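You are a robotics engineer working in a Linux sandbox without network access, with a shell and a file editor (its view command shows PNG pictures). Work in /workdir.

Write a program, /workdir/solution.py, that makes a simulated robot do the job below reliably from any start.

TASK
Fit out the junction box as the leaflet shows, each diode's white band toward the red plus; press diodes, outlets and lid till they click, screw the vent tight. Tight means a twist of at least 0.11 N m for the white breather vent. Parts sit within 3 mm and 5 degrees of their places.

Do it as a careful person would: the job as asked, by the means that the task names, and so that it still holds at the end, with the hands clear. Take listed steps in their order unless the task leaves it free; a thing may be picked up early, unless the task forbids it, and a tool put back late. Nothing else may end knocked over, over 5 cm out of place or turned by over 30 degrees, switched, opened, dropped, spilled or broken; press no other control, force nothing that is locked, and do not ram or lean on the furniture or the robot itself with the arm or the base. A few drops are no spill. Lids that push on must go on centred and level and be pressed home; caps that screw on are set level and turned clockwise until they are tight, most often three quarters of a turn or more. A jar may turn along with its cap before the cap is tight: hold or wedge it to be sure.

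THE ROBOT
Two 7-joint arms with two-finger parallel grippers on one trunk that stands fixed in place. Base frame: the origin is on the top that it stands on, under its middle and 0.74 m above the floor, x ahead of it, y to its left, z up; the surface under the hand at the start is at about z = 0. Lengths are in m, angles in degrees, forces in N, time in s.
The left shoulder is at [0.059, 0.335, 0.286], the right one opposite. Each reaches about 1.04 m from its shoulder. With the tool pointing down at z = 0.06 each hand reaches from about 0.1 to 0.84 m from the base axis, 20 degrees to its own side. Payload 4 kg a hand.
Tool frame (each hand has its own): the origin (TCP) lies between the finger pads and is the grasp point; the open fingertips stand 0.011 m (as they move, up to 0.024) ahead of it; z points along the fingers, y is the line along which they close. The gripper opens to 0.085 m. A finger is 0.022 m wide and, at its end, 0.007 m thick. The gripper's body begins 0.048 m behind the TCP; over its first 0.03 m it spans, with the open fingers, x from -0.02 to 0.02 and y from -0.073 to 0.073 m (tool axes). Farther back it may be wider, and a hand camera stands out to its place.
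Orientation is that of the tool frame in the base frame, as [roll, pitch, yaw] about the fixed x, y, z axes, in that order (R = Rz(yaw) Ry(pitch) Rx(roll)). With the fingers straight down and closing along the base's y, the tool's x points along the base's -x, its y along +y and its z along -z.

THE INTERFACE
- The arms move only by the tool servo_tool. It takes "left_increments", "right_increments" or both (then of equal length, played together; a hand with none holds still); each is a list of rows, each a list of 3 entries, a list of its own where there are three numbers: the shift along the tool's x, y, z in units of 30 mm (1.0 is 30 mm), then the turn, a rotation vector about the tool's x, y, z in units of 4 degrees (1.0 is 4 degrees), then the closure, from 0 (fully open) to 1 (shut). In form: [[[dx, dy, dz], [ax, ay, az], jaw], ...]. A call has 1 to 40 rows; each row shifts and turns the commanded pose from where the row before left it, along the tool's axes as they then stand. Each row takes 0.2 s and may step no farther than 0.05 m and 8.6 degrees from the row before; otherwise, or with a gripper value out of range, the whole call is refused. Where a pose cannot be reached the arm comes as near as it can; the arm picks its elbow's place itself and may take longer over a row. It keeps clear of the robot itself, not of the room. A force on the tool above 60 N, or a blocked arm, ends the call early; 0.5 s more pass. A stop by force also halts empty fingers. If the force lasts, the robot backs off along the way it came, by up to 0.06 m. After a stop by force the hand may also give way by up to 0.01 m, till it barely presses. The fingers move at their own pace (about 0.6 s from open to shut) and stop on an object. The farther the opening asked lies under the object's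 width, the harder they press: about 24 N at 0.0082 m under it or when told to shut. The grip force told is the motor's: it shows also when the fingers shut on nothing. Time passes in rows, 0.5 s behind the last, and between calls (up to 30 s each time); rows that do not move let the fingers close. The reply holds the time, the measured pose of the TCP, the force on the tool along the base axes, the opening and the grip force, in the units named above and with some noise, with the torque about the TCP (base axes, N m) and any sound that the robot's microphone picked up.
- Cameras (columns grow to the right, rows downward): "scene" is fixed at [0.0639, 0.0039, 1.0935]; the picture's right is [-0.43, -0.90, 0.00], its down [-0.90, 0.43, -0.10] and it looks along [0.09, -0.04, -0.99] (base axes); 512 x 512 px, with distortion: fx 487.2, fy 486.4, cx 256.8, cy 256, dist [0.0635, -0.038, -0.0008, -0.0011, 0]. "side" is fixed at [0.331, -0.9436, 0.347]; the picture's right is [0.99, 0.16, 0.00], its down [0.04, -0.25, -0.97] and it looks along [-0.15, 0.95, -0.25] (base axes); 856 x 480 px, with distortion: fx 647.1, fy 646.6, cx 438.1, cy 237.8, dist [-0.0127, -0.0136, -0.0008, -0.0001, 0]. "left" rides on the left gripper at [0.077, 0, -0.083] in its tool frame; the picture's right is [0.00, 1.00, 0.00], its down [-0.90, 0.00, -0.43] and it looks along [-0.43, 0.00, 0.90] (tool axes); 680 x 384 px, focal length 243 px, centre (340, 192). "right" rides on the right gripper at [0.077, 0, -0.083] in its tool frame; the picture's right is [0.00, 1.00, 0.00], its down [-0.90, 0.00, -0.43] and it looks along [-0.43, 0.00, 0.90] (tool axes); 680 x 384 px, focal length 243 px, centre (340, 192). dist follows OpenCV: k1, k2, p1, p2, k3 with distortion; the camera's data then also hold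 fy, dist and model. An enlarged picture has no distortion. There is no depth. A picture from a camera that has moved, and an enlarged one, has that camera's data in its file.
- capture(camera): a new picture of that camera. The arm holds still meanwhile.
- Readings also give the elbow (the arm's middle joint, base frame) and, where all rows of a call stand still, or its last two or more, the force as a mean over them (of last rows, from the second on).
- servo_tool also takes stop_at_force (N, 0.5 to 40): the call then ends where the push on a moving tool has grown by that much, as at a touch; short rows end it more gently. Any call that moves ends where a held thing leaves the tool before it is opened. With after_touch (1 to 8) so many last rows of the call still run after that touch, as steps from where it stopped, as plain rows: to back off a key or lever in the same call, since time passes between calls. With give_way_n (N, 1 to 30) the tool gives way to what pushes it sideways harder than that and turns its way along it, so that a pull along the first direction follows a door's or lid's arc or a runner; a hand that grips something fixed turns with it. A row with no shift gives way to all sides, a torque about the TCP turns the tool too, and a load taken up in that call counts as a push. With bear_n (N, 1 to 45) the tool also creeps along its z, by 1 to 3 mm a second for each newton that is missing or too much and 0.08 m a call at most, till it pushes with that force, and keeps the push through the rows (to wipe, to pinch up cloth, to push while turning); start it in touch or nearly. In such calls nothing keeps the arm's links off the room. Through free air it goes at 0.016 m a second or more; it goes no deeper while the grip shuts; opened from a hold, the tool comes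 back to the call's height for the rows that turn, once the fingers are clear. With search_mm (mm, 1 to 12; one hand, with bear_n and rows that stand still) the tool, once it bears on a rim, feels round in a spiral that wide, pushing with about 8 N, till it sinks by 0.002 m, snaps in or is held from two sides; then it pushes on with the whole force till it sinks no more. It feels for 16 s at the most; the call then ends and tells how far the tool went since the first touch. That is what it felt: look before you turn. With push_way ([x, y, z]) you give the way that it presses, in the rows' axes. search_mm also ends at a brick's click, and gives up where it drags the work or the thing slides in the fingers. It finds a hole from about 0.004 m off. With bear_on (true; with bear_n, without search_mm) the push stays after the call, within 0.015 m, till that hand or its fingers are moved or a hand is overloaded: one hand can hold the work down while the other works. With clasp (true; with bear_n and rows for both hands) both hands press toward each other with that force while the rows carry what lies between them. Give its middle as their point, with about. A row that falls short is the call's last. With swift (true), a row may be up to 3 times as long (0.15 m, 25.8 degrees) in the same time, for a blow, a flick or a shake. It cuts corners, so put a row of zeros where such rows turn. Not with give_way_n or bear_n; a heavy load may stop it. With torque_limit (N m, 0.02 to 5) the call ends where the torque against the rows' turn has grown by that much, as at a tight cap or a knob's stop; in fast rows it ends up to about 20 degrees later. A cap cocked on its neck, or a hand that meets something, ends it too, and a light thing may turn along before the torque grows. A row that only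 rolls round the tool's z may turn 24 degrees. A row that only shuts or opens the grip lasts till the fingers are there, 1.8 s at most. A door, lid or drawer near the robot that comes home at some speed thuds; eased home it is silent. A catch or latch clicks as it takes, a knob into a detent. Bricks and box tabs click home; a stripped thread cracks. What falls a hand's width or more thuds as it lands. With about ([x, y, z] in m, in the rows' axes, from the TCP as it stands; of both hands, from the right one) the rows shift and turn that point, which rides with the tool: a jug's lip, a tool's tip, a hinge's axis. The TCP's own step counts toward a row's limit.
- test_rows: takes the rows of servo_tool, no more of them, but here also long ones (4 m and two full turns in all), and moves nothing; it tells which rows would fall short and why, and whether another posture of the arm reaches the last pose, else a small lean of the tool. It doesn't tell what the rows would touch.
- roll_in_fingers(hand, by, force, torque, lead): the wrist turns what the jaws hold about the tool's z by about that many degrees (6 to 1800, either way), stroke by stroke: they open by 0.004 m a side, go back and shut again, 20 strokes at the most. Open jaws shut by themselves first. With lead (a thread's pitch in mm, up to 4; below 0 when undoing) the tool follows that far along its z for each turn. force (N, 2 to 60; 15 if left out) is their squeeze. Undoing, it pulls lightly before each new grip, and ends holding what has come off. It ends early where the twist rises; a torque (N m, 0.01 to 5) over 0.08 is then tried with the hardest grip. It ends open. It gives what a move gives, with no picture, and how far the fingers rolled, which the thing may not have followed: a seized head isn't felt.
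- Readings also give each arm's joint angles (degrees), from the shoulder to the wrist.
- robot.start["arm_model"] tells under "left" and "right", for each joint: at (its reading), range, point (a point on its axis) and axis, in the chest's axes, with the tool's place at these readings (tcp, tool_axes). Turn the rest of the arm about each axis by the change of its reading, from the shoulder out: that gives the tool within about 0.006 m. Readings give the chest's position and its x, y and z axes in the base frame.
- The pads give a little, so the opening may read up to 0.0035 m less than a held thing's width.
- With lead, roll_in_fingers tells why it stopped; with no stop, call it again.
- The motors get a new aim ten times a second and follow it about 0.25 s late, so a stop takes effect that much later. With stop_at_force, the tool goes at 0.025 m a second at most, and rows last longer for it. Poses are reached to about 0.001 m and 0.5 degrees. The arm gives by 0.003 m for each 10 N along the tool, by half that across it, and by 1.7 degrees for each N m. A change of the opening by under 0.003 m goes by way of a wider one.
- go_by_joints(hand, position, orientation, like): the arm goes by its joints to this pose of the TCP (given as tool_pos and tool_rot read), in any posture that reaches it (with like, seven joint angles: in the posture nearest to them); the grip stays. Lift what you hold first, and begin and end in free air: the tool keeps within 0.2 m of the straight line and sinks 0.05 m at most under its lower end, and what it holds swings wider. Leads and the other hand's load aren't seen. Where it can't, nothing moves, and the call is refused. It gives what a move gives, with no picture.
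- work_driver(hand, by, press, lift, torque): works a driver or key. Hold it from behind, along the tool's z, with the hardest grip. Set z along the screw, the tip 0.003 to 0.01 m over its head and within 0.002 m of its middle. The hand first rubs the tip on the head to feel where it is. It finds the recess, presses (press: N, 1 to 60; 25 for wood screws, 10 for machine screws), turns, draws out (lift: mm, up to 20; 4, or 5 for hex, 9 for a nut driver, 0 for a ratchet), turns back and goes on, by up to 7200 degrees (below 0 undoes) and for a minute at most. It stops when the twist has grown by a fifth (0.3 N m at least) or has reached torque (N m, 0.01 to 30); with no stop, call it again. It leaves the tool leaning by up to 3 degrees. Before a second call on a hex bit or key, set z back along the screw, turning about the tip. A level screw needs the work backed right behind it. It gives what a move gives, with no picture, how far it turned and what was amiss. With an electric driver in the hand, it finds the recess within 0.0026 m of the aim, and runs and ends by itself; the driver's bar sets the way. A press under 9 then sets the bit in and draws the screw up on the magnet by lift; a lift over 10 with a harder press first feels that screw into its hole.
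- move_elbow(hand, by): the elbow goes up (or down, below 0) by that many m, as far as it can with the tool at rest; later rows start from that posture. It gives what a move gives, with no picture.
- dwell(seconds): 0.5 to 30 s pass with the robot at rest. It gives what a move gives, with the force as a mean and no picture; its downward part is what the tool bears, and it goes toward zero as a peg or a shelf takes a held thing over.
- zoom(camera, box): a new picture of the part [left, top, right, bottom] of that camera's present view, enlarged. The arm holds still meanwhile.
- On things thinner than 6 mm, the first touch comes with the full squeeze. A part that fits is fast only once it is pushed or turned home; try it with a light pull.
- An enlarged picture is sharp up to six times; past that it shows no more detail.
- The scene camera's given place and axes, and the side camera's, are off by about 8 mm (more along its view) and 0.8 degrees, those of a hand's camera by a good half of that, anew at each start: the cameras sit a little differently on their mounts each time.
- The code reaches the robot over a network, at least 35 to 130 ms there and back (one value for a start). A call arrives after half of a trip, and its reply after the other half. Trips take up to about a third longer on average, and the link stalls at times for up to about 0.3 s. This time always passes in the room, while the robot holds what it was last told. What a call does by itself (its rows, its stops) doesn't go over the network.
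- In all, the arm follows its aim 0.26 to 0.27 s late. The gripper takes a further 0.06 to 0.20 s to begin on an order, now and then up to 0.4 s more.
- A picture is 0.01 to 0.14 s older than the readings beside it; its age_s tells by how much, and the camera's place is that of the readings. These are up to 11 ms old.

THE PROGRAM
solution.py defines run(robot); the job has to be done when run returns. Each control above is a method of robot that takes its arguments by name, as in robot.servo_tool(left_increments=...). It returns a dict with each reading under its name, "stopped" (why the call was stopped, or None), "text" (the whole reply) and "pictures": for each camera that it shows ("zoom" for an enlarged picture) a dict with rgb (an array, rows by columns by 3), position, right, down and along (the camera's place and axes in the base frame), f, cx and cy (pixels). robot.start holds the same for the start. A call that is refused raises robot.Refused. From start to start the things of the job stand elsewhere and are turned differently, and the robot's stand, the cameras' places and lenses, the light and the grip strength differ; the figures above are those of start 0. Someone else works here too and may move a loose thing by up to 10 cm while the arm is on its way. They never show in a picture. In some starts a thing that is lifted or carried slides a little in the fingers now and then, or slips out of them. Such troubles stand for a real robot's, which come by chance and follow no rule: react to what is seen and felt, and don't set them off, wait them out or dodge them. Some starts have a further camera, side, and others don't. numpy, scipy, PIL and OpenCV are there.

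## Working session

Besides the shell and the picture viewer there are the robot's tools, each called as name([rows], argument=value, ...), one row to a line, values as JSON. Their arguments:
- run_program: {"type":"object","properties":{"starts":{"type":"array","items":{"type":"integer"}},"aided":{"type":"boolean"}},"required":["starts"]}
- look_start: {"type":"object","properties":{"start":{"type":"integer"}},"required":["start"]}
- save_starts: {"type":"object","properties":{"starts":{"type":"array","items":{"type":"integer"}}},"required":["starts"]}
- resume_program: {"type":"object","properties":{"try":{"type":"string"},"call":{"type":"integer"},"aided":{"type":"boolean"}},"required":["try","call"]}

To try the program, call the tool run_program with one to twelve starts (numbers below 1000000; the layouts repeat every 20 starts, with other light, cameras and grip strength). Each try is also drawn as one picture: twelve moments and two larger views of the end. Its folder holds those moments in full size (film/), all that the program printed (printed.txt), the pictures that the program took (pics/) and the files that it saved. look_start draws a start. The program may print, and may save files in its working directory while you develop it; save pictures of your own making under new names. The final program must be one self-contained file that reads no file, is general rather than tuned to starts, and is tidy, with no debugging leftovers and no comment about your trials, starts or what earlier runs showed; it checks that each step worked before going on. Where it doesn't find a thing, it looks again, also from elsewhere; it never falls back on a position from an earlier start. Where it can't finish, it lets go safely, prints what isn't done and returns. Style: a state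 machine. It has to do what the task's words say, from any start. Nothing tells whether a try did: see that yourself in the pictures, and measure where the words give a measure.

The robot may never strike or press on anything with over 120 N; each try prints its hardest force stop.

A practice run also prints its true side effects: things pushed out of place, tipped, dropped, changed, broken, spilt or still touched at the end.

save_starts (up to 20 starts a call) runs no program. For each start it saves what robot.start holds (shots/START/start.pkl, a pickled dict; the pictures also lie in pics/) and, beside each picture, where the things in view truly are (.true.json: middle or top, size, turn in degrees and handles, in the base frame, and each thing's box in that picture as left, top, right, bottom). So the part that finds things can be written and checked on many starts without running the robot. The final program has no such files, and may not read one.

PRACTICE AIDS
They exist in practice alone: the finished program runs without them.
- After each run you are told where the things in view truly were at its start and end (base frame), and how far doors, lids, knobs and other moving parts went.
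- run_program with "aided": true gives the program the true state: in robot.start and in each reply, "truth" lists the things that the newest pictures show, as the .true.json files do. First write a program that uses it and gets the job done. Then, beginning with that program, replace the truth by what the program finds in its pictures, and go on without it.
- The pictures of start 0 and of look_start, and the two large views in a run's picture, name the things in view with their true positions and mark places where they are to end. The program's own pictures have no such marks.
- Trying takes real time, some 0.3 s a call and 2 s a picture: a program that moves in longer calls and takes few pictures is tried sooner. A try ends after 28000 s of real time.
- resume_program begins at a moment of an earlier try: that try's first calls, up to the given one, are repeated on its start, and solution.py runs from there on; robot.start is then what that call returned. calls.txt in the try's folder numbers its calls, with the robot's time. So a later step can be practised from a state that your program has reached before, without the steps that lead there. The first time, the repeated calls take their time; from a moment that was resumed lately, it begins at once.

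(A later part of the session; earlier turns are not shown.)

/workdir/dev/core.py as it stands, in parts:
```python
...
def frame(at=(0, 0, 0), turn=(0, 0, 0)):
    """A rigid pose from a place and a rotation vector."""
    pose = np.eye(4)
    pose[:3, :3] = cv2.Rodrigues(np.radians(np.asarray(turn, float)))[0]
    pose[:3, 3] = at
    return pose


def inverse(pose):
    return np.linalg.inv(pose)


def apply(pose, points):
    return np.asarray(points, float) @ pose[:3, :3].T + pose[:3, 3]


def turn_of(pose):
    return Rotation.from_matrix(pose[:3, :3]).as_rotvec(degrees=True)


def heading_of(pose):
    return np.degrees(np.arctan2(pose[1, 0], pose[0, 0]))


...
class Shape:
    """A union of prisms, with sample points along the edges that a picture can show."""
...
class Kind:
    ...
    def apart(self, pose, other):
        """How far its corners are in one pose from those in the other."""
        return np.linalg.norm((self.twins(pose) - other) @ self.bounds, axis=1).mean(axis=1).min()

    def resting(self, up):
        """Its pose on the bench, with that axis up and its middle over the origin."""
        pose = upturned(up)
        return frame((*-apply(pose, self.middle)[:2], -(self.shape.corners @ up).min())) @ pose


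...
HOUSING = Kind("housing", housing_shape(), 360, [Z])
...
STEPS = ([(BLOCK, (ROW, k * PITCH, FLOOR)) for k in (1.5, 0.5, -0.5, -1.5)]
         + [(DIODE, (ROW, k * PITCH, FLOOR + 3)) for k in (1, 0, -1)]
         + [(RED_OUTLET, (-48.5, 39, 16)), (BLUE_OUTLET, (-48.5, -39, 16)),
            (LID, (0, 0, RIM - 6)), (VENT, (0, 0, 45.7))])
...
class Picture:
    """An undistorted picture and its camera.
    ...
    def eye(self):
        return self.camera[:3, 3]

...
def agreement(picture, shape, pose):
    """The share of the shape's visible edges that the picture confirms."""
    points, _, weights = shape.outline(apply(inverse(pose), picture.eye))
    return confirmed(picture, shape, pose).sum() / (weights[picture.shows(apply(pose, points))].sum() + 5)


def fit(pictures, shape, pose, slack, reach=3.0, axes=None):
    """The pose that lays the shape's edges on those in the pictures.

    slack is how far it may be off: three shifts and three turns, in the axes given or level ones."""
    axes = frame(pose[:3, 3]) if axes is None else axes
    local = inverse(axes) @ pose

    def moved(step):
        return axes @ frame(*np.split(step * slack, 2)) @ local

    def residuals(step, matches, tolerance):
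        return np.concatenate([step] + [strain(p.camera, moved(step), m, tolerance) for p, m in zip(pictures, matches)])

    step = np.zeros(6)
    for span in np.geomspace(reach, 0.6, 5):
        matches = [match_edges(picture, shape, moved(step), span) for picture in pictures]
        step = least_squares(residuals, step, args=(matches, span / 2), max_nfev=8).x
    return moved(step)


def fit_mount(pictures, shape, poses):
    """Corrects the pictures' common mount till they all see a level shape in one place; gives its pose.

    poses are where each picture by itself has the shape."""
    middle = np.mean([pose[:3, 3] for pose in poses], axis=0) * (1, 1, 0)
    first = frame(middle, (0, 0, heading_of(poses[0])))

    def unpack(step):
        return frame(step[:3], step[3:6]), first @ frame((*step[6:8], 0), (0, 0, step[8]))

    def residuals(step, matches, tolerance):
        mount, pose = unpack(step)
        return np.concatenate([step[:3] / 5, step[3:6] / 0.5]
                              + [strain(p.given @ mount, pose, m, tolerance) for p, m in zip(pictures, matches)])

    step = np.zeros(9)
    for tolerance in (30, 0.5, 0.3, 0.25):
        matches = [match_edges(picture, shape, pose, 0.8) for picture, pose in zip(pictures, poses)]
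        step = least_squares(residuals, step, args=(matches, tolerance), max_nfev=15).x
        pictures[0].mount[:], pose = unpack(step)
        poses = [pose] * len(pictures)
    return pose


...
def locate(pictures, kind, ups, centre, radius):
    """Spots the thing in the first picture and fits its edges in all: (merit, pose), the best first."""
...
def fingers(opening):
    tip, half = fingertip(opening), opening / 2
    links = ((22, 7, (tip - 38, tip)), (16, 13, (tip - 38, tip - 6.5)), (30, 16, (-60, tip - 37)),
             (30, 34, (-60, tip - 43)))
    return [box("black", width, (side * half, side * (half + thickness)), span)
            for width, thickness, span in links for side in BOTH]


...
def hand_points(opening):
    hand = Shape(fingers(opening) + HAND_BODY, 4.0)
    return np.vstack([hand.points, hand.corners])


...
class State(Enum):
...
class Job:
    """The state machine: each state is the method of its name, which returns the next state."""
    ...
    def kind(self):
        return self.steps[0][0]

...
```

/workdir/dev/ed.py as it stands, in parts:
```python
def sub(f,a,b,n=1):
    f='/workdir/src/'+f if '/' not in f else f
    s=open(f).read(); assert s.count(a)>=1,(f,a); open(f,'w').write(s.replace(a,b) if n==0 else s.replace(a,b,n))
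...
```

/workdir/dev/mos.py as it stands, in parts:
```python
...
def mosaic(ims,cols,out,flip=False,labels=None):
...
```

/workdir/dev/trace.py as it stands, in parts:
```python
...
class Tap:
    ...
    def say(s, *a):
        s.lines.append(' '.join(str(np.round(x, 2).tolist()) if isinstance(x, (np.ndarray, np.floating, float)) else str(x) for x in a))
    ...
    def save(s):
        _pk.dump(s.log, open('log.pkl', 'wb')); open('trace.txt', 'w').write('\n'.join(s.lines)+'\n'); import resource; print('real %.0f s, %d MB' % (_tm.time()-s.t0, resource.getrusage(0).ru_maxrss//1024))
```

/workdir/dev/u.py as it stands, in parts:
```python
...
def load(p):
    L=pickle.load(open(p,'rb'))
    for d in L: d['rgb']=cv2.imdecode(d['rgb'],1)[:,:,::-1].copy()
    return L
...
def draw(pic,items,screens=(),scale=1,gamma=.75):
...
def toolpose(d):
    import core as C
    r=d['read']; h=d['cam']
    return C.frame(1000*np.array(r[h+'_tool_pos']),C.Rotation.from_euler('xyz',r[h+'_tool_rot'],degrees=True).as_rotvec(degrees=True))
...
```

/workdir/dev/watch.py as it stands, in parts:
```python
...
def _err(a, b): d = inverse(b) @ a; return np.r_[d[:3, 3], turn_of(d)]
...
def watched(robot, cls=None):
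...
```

```bash
cd /workdir && cat dev/mos.py dev/u.py dev/tr.sh; ls runs/035_start91/pics | tail -22; cat runs/035_start91/pics/109_zoom.json; ls runs/035_start90/pics/*.png | wc -l
```

```text
import sys,cv2,numpy as np,glob
def mosaic(ims,cols,out,flip=False,labels=None):
    h=max(i.shape[0] for i in ims); w=max(i.shape[1] for i in ims)
    rows=-(-len(ims)//cols); M=np.zeros((rows*h,cols*w,3),np.uint8)
    for k,i in enumerate(ims):
        if i.ndim==2: i=cv2.cvtColor(i,cv2.COLOR_GRAY2BGR)
        if flip: i=i[::-1,::-1]
        i=np.ascontiguousarray(i).copy()
        if labels: cv2.putText(i,str(labels[k]),(3,14),0,0.5,(0,255,255),1)
        M[k//cols*h:k//cols*h+i.shape[0],k%cols*w:k%cols*w+i.shape[1]]=i
    cv2.imwrite(out,M)
if __name__=='__main__':
    out,cols,flip=sys.argv[1],int(sys.argv[2]),int(sys.argv[3])
    mosaic([cv2.imread(f) for f in sys.argv[4:]],cols,out,flip,[f.split('/')[-1][:-4] for f in sys.argv[4:]])
import pickle,cv2,sys,numpy as np
from mos import mosaic
np.set_printoptions(precision=3,suppress=True,linewidth=160)
def load(p):
    L=pickle.load(open(p,'rb'))
    for d in L: d['rgb']=cv2.imdecode(d['rgb'],1)[:,:,::-1].copy()
    return L
def proj(d,X):
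    v=(X-d['position'])@np.array([d['right'],d['down'],d['along']]).T
    return v[...,:2]/v[...,2:]*d['f']+[d['cx'],d['cy']]
def rect(img,pr,O,U,V,ur,vr,s,grid=5):
    u=np.arange(ur[0],ur[1],1/s); v=np.arange(vr[0],vr[1],1/s)
    X=np.array(O)+(u[None,:,None]*np.array(U)+v[:,None,None]*np.array(V))/1000
    m=pr(X).astype(np.float32)
    o=cv2.remap(img[:,:,::-1],m[...,0],m[...,1],cv2.INTER_CUBIC).copy()
    o=(255*(o/255.)**0.7).astype(np.uint8)
    g=o.copy()
    for a in range(-200,200,grid):
        x=int(round((a-ur[0])*s)); y=int(round((a-vr[0])*s))
        cv2.line(g,(x,0),(x,9999),(0,255,0)); cv2.line(g,(0,y),(9999,y),(0,255,0))
    o=cv2.addWeighted(o,.8,g,.2,0)
    for a in range(-200,200,grid):
        x=int(round((a-ur[0])*s)); y=int(round((a-vr[0])*s))
        cv2.putText(o,str(a),(x+1,10),0,.35,(0,255,255)); cv2.putText(o,str(a),(0,y-1),0,.35,(0,255,255))
    return o
def draw(pic,items,screens=(),scale=1,gamma=.75):
    import core as C
    im=(255*(pic.rgb[:,:,::-1]/255)**gamma).astype(np.uint8)
    im=cv2.resize(im,None,fx=scale,fy=scale,interpolation=cv2.INTER_CUBIC)
    for shape,pose in items:
        P,T,W=shape.outline(C.apply(C.inverse(pose),pic.eye)); X=C.apply(pose,P)
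        k=pic.shows(X)
        for (u,v),w in zip((pic.project(X[k])+.5)*scale-.5,W[k]):
            if 0<=u<im.shape[1]-1 and 0<=v<im.shape[0]-1: im[int(round(v)),int(round(u))]=(0,255,0) if w==1 else (255,0,255)
    return im
def toolpose(d):
    import core as C
    r=d['read']; h=d['cam']
    return C.frame(1000*np.array(r[h+'_tool_pos']),C.Rotation.from_euler('xyz',r[h+'_tool_rot'],degrees=True).as_rotvec(degrees=True))
def pic(d,mount=None):
    import core as C
    if mount is None: mount=d.get('mount',np.eye(4))
    if d['cam']=='scene': return C.Picture(d,mount)
    return C.Picture(d,mount,[(C.Shape(C.fingers(1000*d['read'][d['cam']+'_gripper_width']),50),toolpose(d))])
#!/bin/bash
# compact trace: only lines with contact, stop texts, and notes
grep -vE "^ #[0-9]+ [0-9.]+  [lr] (\{'stop_at_force': [0-9.]+\})? \[.*w [0-9.]+ [0-9.]+ $" "$1/trace.txt" | sed -E "s/ M \[[^]]*\]//; s/(left|right)_mean force: \[[^]]*\]( \| )?//g; s/, .push_way.: \[[^]]*\]//; s/\{'//g; s/'//g; s/, / /g; s/\(right hand\)|\(left hand\)//; s/stop_at_force/saf/" | cut -c1-${2:-210}
090_zoom.json
090_zoom.png
093_zoom.json
093_zoom.png
097_zoom.json
097_zoom.png
102_zoom.json
102_zoom.png
105_zoom.json
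105_zoom.png
109_zoom.json
109_zoom.png
112_zoom.json
112_zoom.png
116_zoom.json
116_zoom.png
118_zoom.json
118_zoom.png
120_zoom.json
120_zoom.png
123_zoom.json
123_zoom.png
{"position": [0.2126, 0.2969, 0.1808], "right": [0.8632, 0.5049, 0.0017], "down": [0.4559, -0.7807, 0.4275], "along": [0.2172, -0.3682, -0.904], "f": 454.4, "cx": 155.5, "cy": 359.6, "age_s": 0.046}228
```

```bash
cd /workdir/dev && P=../runs/035_start91/pics; python3 - <<'E'
import cv2,glob
from mos import mosaic
fs=sorted(glob.glob('../runs/035_start91/pics/*.png'))[-12:]
mosaic([cv2.resize(cv2.imread(f),None,fx=.62,fy=.62,interpolation=cv2.INTER_AREA) for f in fs],3,'../view/a.png',labels=[f.split('/')[-1] for f in fs])
fs=sorted(glob.glob('../runs/035_start90/pics/*.png'))
print(len(fs))
fs=fs[82:112]
mosaic([cv2.resize(cv2.imread(f),(300,170),interpolation=cv2.INTER_AREA) for f in fs],5,'../view/b.png',labels=[f.split('/')[-1] for f in fs])
E
```

```text
228
```

View /workdir/view/a.png

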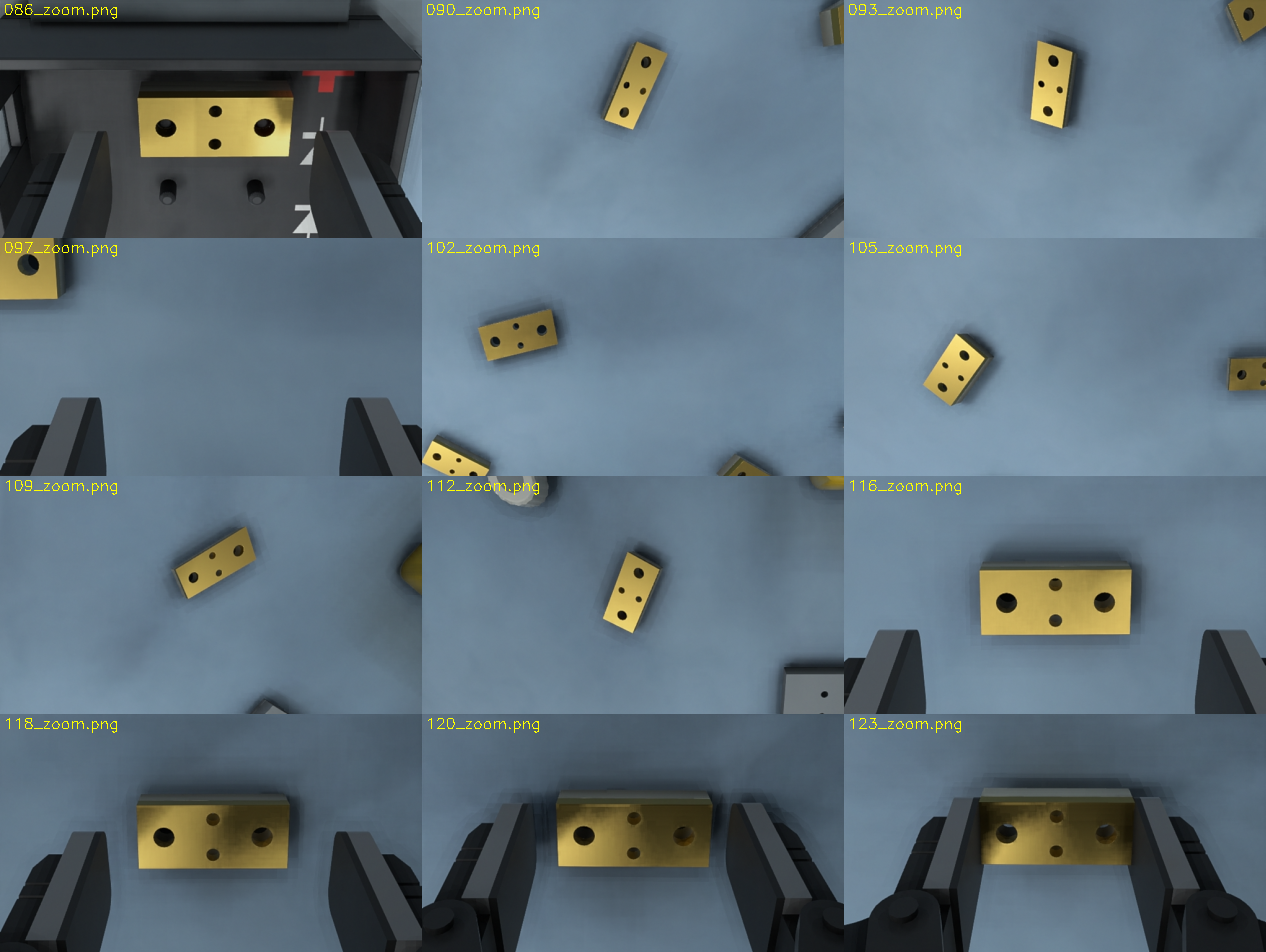

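View /workdir/view/b.png

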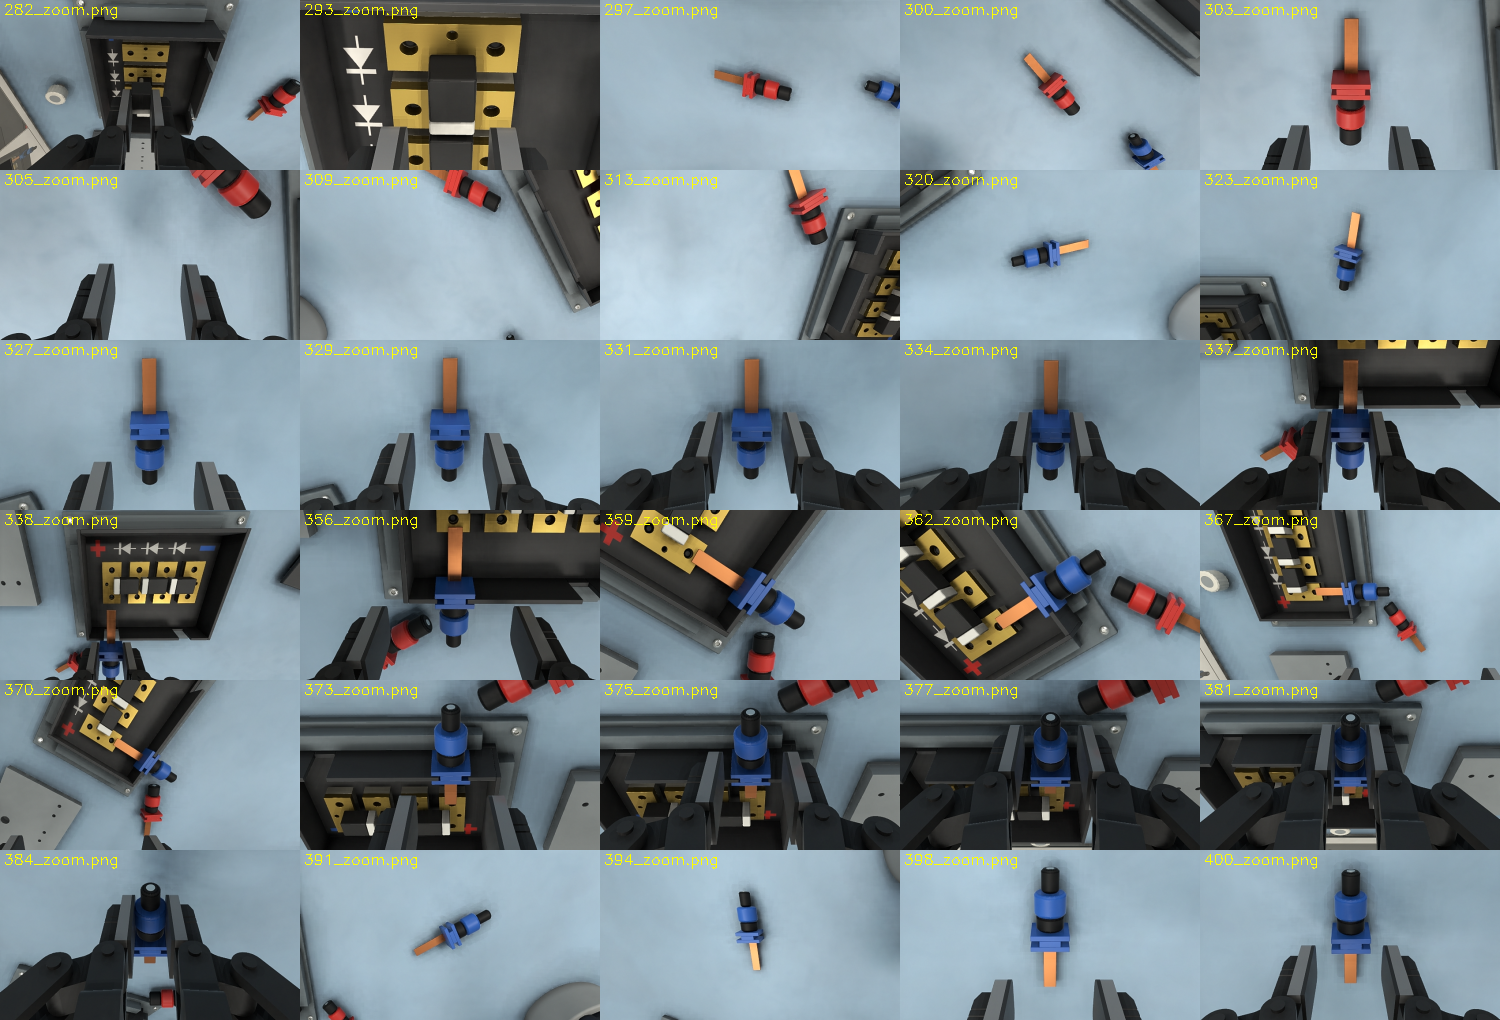

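```bash
cd /workdir && cat dev/build.sh dev/core.py | head -30; cat > dev/e9.py <<'E'
class J9(Job):
    def set_down(self):
        R = self.robot
        R.say('held', _err(self.held, np.eye(4)), 'vs grip', _err(self.held, inverse(self.grip.pose)))
        spot = frame((300, 0, 0)) @ self.kind.resting(Z)
        R.say('lowest', apply(spot @ inverse(self.held), hand_points(self.grip.opening))[:, 2].min())
        return State.DONE
    def check(self):
        s = Job.check(self)
        return State.DONE if len(self.fitted) >= 3 else s
def run(robot):
    R, job = watched(robot, J9)
    try: job.run()
    finally: R.save(); _pk.dump(R.snaps, open('snaps.pkl', 'wb'))
E
dev/build.sh dev/trace.py dev/watch.py dev/e9.py; echo 'raise_at_end = True' >/dev/null
```

```text
#!/bin/bash
# usage: build.sh [extra dev files...]
cd /workdir
python3 - "$@" <<'P'
import sys,glob
parts=[open(f).read().strip('\n') for f in sorted(glob.glob('src/*.py'))]
core='\n\n\n'.join(parts)+'\n'
open('dev/core.py','w').write(core)
open('solution.py','w').write(core+''.join('\n\n'+open(f).read() for f in sys.argv[1:]))
P
"""Fits out the junction box: four terminal blocks, three diodes, two cable outlets, the lid and the vent.

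The class Job is the state machine. After SURVEY and CALIBRATE each part in turn goes through

    FIND -> PICK -> CARRY -> INSERT -> PRESS or SCREW -> CHECK

A part that lies badly goes by way of NUDGE or SET_DOWN and is found anew. A state whose check fails
leads to RECOVER, and after too many setbacks to GIVE_UP. SECURE presses home again what may have
come loose. FINISH leaves the hands empty and clear.

Things are found by their colours, and measured by laying the edges of simple models on the pictures.
Lengths are in mm, angles in degrees and forces in N; poses are 4 x 4 matrices.
"""
import itertools
import re
from dataclasses import dataclass, field
from enum import Enum, auto
from functools import lru_cache

import cv2
```

run_program(starts=[91])

```text
start 91: the program ran to its end; ended at 202 s after 128 calls; force stops 0; side effects: none; picture: runs/036_start91/film.png
truly, at the start (base frame, m): brass terminal block middle [0.269, 0.325, 0.005], turned 151.0 degrees; brass terminal block middle [0.256, 0.126, 0.005], turned 149.0 degrees; brass terminal block middle [0.358, -0.113, 0.005], turned 14.0 degrees; brass terminal block middle [0.187, 0.233, 0.005], turned 13.0 degrees; bypass diode middle [0.268, 0.068, 0.01], turned 68.0 degrees; bypass diode middle [0.442, -0.122, 0.01], turned -93.0 degrees; bypass diode middle [0.488, 0.185, 0.01], turned 142.0 degrees; red cable outlet middle [0.231, -0.029, 0.01], turned 75.0 degrees; blue cable outlet middle [0.097, -0.221, 0.01], turned 160.0 degrees; finned lid middle [0.464, -0.274, 0.011], turned 61.0 degrees; white breather vent middle [0.225, 0.379, 0.01], turned -50.0 degrees; roller leaflet middle [0.636, 0.58, 0.133], turned -90.0 degrees; junction box leaflet middle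 [0.624, 0.038, 0.133], turned -92.0 degrees; junction box housing middle [0.378, 0.02, 0.021], turned -90.0 degrees; scrap tray middle [0.428, 0.43, 0.015], turned -90.0 degrees; new wheel middle [0.428, 0.72, 0.021], turned -90.0 degrees
truly, at the end (base frame, m): brass terminal block middle [0.383, 0.008, 0.015], turned 91.0 degrees; brass terminal block middle [0.256, 0.126, 0.005], turned 149.0 degrees; brass terminal block middle [0.384, 0.034, 0.015], turned 90.0 degrees; brass terminal block middle [0.384, 0.059, 0.015], turned -90.0 degrees; bypass diode middle [0.268, 0.068, 0.01], turned 68.0 degrees; bypass diode middle [0.442, -0.122, 0.01], turned -93.0 degrees; bypass diode middle [0.488, 0.185, 0.01], turned 142.0 degrees; red cable outlet middle [0.231, -0.029, 0.01], turned 75.0 degrees; blue cable outlet middle [0.097, -0.221, 0.01], turned 160.0 degrees; finned lid middle [0.464, -0.274, 0.011], turned 61.0 degrees; white breather vent middle [0.225, 0.379, 0.01], turned -50.0 degrees; junction box housing middle [0.377, 0.021, 0.021], turned -90.0 degrees; diode board middle [0.408, 0.21, 0.006], turned -90.0 degrees; junction box leaflet middle [0.624, 0.038, 0.133], turned -92.0 degrees; roller parts board middle [0.368, 0.72, 0.01], turned -90.0 degrees; worn wheel middle [0.288, 0.44, 0.013], turned -90.0 degrees
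Not done: terminal block, diode, diode, diode, red outlet, blue outlet, lid, vent
real 328 s, 275 MB
```

```bash
cd /workdir/dev && cat > t18.py <<'E'
import pickle,json,cv2,numpy as np
import core as C, u
from mos import mosaic
S=pickle.load(open('../runs/036_start91/snaps.pkl','rb')); s=S[max(S)]
mount,lens,_=s['arms'][1]
def pic(n,opening):
    d=json.load(open(f'../runs/035_start91/pics/{n:03d}_zoom.json')); d['rgb']=cv2.imread(f'../runs/035_start91/pics/{n:03d}_zoom.png')[:,:,::-1]
    p=C.Picture(d,mount); tool=p.given@C.inverse(lens); p.screens=[(C.Shape(C.fingers(opening),50),tool)]; return p,tool
def err(a,b): d=C.inverse(b)@a; return np.r_[d[:3,3],C.turn_of(d)]
K=C.BLOCK
ps=[pic(109,85)[0],pic(112,85)[0]]
m,pose=C.locate(ps,K,K.ups,np.array([269,325,5.]),30)[0]; print(m,pose[:3,3],C.heading_of(pose))
ims=[]
for n in (116,118,120):
    p,tool=pic(n,52); q=C.fit([p],K.shape,pose,C.ON_BENCH,2.5); print(n,err(q,pose),C.agreement(p,K.shape,q),C.agreement(p,K.shape,pose)); pose=q; ims.append(u.draw(p,[(K.shape,q)]))
p,tool2=pic(123,39)
held=C.inverse(tool)@pose
q=C.fit([p],K.shape,tool2@held,C.IN_HAND,2.5,tool2@C.PADS); print(err(q,tool2@held),C.agreement(p,K.shape,q),C.agreement(p,K.shape,tool2@held)); ims.append(u.draw(p,[(K.shape,q)]))
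for reach in (0.7,1,1.5):
    q=C.fit([p],K.shape,tool2@held,C.IN_HAND,reach,tool2@C.PADS); print(reach,err(q,tool2@held),C.agreement(p,K.shape,q))
mosaic(ims,2,'../view/a.png')
E
OMP_NUM_THREADS=1 python3 t18.py
```

```text
0.6742816555181474 [268.26  324.791   0.422] 61.13894208815153
116 [ 0.327 -1.613 -0.012 -1.877  0.138 -0.116] 0.5817310184368432 0.7492116662996546
118 [-0.114 -0.696 -0.055 -1.646  0.038  0.018] 0.5753691153488734 0.4120016821006307
120 [ 0.166 -0.706 -0.052 -1.458 -0.019 -0.053] 0.5543853188654072 0.3696846461270463
[ -0.421  -0.145   1.009 -16.074  -0.093   0.166] 0.7468157296886653 0.5157837730011124
0.7 [ 0.131 -0.153  0.068 -2.186 -0.063  0.119] 0.5366269238503905
1 [-0.036 -0.15   0.075 -2.176 -0.047  0.116] 0.5424006941285043
1.5 [-0.003 -0.151  0.073 -2.18  -0.084  0.127] 0.5423723097171699
```

View /workdir/view/a.png

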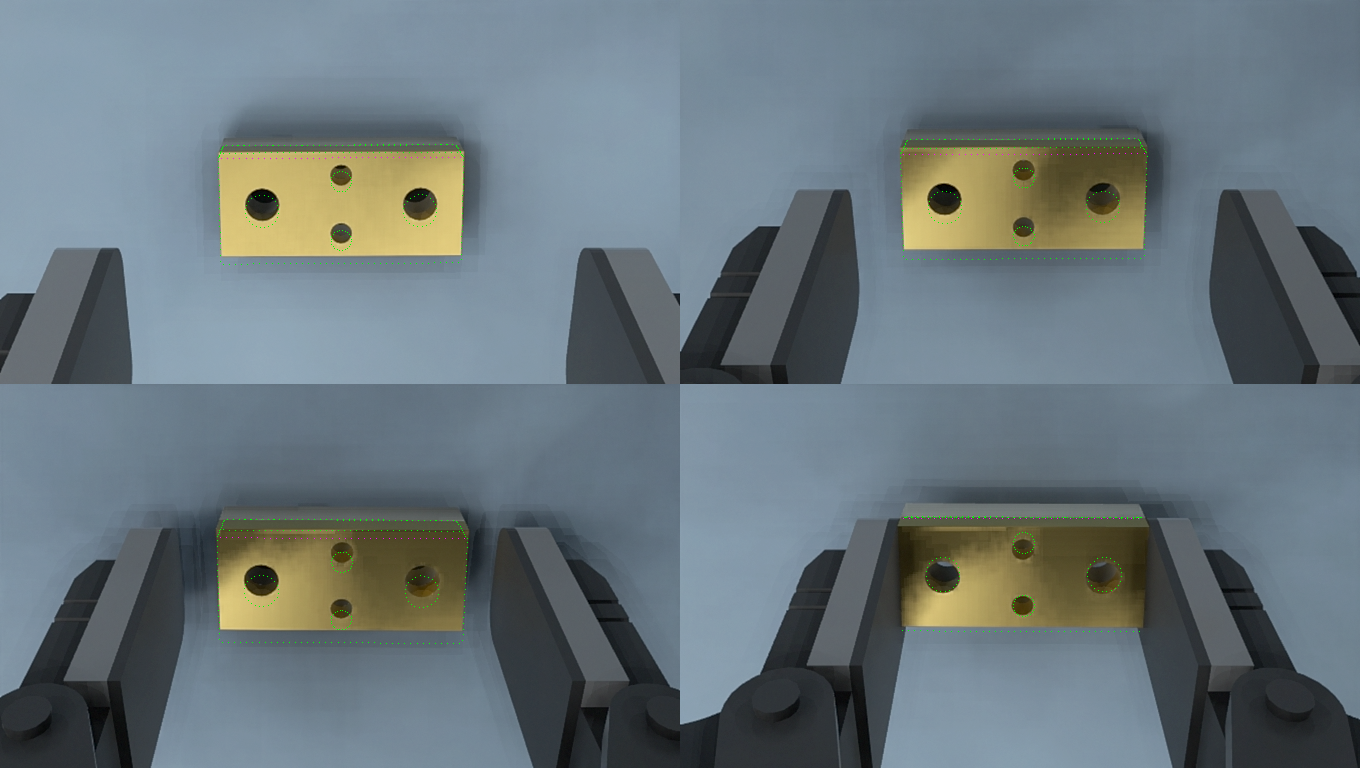

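```bash
cd /workdir && ls -la runs/*/log.pkl | awk '{print $9, int($5/1e6)}' | tr '\n' ' '; df -h /workdir | tail -1; nproc; free -g | head -2; cat dev/ed.py
```

```text
runs/004_start0/log.pkl 3 runs/005_start0/log.pkl 6 runs/006_start0/log.pkl 14 runs/007_start0/log.pkl 13 runs/008_start0/log.pkl 1 runs/010_start21/log.pkl 2 runs/010_start26/log.pkl 2 runs/010_start29/log.pkl 2 runs/011_start16/log.pkl 0 runs/011_start18/log.pkl 0 runs/011_start4/log.pkl 0 runs/011_start5/log.pkl 0 runs/012_start10/log.pkl 1 runs/013_start3/log.pkl 8 runs/013_start30/log.pkl 4 runs/014_start12/log.pkl 11 runs/014_start3/log.pkl 22 runs/015_start0/log.pkl 10 runs/015_start1/log.pkl 5 runs/015_start16/log.pkl 9 runs/015_start18/log.pkl 6 runs/015_start2/log.pkl 26 runs/015_start4/log.pkl 10 runs/015_start5/log.pkl 27 runs/015_start7/log.pkl 23 runs/015_start8/log.pkl 10 runs/015_start9/log.pkl 43 runs/016_start0/log.pkl 1 runs/018_start18/log.pkl 8 runs/019_start1/log.pkl 22 runs/019_start11/log.pkl 15 runs/019_start13/log.pkl 13 runs/019_start3/log.pkl 21 runs/019_start4/log.pkl 14 runs/019_start6/log.pkl 23 runs/020_start0/log.pkl 13 runs/020_start14/log.pkl 16 runs/020_start15/log.pkl 57 runs/020_start17/log.pkl 31 runs/020_start19/log.pkl 15 runs/020_start2/log.pkl 16 runs/020_start3/log.pkl 77 runs/020_start4/log.pkl 13 runs/020_start8/log.pkl 18 runs/021_start22/log.pkl 20 runs/021_start23/log.pkl 17 runs/021_start24/log.pkl 19 runs/021_start27/log.pkl 11 runs/021_start28/log.pkl 11 runs/021_start31/log.pkl 24 runs/022_start25/log.pkl 21 runs/022_start27/log.pkl 18 runs/022_start28/log.pkl 29 runs/022_start31/log.pkl 21 runs/022_start32/log.pkl 16 runs/022_start35/log.pkl 21 runs/022_start38/log.pkl 6 runs/022_start39/log.pkl 14 runs/024_start40/log.pkl 9 runs/024_start41/log.pkl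 12 runs/024_start42/log.pkl 8 runs/024_start43/log.pkl 11 runs/024_start44/log.pkl 10 runs/024_start45/log.pkl 10 runs/024_start46/log.pkl 11 runs/024_start47/log.pkl 8 runs/024_start50/log.pkl 10 runs/024_start52/log.pkl 15 runs/025_start54/log.pkl 9 runs/025_start55/log.pkl 10 runs/025_start61/log.pkl 10 runs/025_start62/log.pkl 10 runs/025_start66/log.pkl 10 runs/025_start69/log.pkl 11 runs/025_start71/log.pkl 12 runs/025_start74/log.pkl 11 runs/025_start77/log.pkl 9 runs/025_start78/log.pkl 18 runs/034_start74/log.pkl 16 runs/034_start77/log.pkl 10 runs/034_start86/log.pkl 9 runs/036_start91/log.pkl 3 /dev/vda        252G  8.2G   73G  11% /
2
               total        used        free      shared  buff/cache   available
Mem:               3           0           3           0           0           3
def sub(f,a,b,n=1):
    f='/workdir/src/'+f if '/' not in f else f
    s=open(f).read(); assert s.count(a)>=1,(f,a); open(f,'w').write(s.replace(a,b) if n==0 else s.replace(a,b,n))
def block(f,a,b,new):
    f='/workdir/src/'+f if '/' not in f else f
    s=open(f).read(); i=s.index(a); j=s.index(b,i) if b else len(s); open(f,'w').write(s[:i]+new+s[j:])
```

```bash
cd /workdir && cat > /tmp/e.py <<'E'
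from ed import *
sub('30_vision.py','''def fit(pictures, shape, pose, slack, reach=3.0, axes=None):
    """The pose that lays the shape's edges on those in the pictures.

    slack is how far it may be off: three shifts and three turns, in the axes given or level ones."""''',
'''def fit(pictures, shape, pose, slack, reach=3.0, axes=None, shift=(0, 0, 0)):
    """The pose that lays the shape's edges on those in the pictures.

    slack is how far it may be off: three shifts and three turns, in the axes given or level ones.
    shift is the share of the slack at which the fit begins."""''')
sub('30_vision.py','''    step = np.zeros(6)
    for span in np.geomspace(reach, 0.6, 5):''','''    step = np.r_[shift, np.zeros(3)]
    for span in np.geomspace(reach, 0.6, 5):''')
sub('30_vision.py','''def fit_mount(''','''def best_fit(picture, shape, pose, slack, axes=None):
    """Of several fits, since one may take an edge for its neighbour, the one that the picture confirms best."""
    fits = [fit([picture], shape, pose, slack, 2.5, axes)]
    fits += [fit([picture], shape, pose, slack, 1.0, axes, shift / 2) for shift in (0 * X, X, -X, Y, -Y)]
    merits = [agreement(picture, shape, fitted) for fitted in fits]
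    return next(fitted for fitted, merit in zip(fits, merits) if merit > max(merits) - 0.03)


def fit_mount(''')
E
PYTHONPATH=/workdir/dev python3 /tmp/e.py && dev/build.sh && cd dev && cat > t19.py <<'E'
import pickle,glob,sys,time,cv2,numpy as np
import core as C, u
from mos import mosaic
K={k.name:k for k in (C.BLOCK,C.DIODE,C.RED_OUTLET,C.BLUE_OUTLET,C.LID,C.VENT)}
def err(a,b): d=C.inverse(b)@a; return np.r_[d[:3,3],C.turn_of(d)]
out=[];ims=[]; rng=np.random.default_rng(0)
for run in sys.argv[2:]:
    L=u.load(run+'/log.pkl'); S=pickle.load(open(run+'/snaps.pkl','rb'))
    for d in L:
        if d['tag'] not in ('pick','carry') or not d.get('fits') or d['fits'][0][0] not in K: continue
        s=S[max(n for n in S if n<=d['n'])]; mount,lens,_=s['arms'][d['cam']=='right']
        p=u.pic(d,mount); tool=u.toolpose(d); p.given=tool@lens
        p.screens+=[(C.HOUSING.shape,s['housing'])]+[(C.STEPS[i][0].shape,s['housing']@se) for i,se in enumerate(s['seats'])]
        name,q=d['fits'][0]; k=K[name]
        inhand=d['read'][d['cam']+'_gripper_force']>5
        sl,ax=(C.IN_HAND,tool@C.PADS) if inhand else (C.ON_BENCH,None)
        q0=C.frame((tool[:3,0]*rng.normal()*.5) if inhand else np.r_[rng.normal(size=2)*.7,0])@q
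        t=time.time(); a=C.fit([p],k.shape,q0,sl,2.5,ax); t1=time.time(); b=C.best_fit(p,k.shape,q0,sl,ax); t2=time.time()
        ag=[C.agreement(p,k.shape,x) for x in (q,a,b)]
        out.append((name,inhand,*ag,k.apart(a,q),k.apart(b,q),t1-t,t2-t1))
        if k.apart(b,q)>.8 and k is not C.VENT:
            print(run[-11:],d['n'],name,inhand,np.round(ag,2),err(b,q)); ims+=[cv2.resize(u.draw(p,[(k.shape,x)]),None,fx=1,fy=1)[:,120:560] for x in (q,b)]
pickle.dump((out,ims),open(sys.argv[1],'wb'))
E
(OMP_NUM_THREADS=1 timeout 560 python3 t19.py /tmp/a.pkl ../runs/024_start4[0-3] > /tmp/a.txt & OMP_NUM_THREADS=1 timeout 560 python3 t19.py /tmp/b.pkl ../runs/025_start6* > /tmp/b.txt; wait); cat /tmp/a.txt /tmp/b.txt; python3 - <<'E'
import pickle,numpy as np
o=pickle.load(open('/tmp/a.pkl','rb'))[0]+pickle.load(open('/tmp/b.pkl','rb'))[0]
for n in sorted({x[:2] for x in o}):
    a=np.array([x[2:] for x in o if x[:2]==n]); print(n,len(a),'min ag',a[:,:3].min(0).round(2),'mean',a[:,:3].mean(0).round(2),'apart>0.8',(a[:,3:5]>.8).sum(0),a[:,3:5].mean(0).round(2),'t',a[:,5:].mean(0).round(2))
E
```

```text
024_start43 197 diode False [0. 0. 0.] [-1.511 -0.04   0.003  0.003 -0.04   0.594]
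025_start61 271 red outlet False [0. 0. 0.] [-0.037 -0.949 -0.006  0.    -0.     0.   ]
025_start61 306 red outlet True [0.86 0.89 0.89] [-0.007  2.372 -0.042  8.448  0.496  0.467]
025_start61 329 red outlet True [0.87 0.87 0.9 ] [ 0.87   0.072 -0.05   0.237 -2.983 -0.173]
025_start66 298 red outlet True [0.85 0.85 0.89] [ 0.571 -0.011 -0.033  0.011 -2.165 -0.05 ]
('blue outlet', False) 27 min ag [0.83 0.83 0.83] mean [0.87 0.87 0.87] apart>0.8 [0 0] [0.12 0.12] t [0.06 0.4 ]
('blue outlet', True) 18 min ag [0.76 0.76 0.76] mean [0.86 0.86 0.86] apart>0.8 [0 0] [0.13 0.13] t [0.06 0.39]
('diode', False) 91 min ag [0. 0. 0.] mean [0.89 0.88 0.89] apart>0.8 [2 1] [0.12 0.1 ] t [0.04 0.29]
('diode', True) 53 min ag [0.71 0.71 0.71] mean [0.88 0.88 0.88] apart>0.8 [0 0] [0.11 0.11] t [0.04 0.28]
('lid', False) 24 min ag [0.83 0.46 0.83] mean [0.86 0.84 0.86] apart>0.8 [1 0] [0.15 0.03] t [0.1  0.73]
('lid', True) 16 min ag [0.6 0.6 0.6] mean [0.86 0.86 0.86] apart>0.8 [0 0] [0.03 0.03] t [0.1  0.71]
('red outlet', False) 32 min ag [0. 0. 0.] mean [0.86 0.86 0.86] apart>0.8 [1 1] [0.12 0.13] t [0.05 0.37]
('red outlet', True) 19 min ag [0.85 0.85 0.85] mean [0.89 0.89 0.89] apart>0.8 [1 3] [0.21 0.4 ] t [0.05 0.37]
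('terminal block', False) 104 min ag [0. 0. 0.] mean [0.88 0.87 0.88] apart>0.8 [2 0] [0.13 0.08] t [0.04 0.28]
('terminal block', True) 66 min ag [0.86 0.87 0.87] mean [0.97 0.97 0.97] apart>0.8 [0 0] [0.05 0.05] t [0.04 0.26]
('vent', False) 24 min ag [0.81 0.81 0.81] mean [0.89 0.89 0.89] apart>0.8 [2 2] [0.36 0.36] t [0.05 0.33]
('vent', True) 16 min ag [0.72 0.72 0.72] mean [0.81 0.81 0.81] apart>0.8 [0 0] [0.09 0.09] t [0.05 0.32]
```

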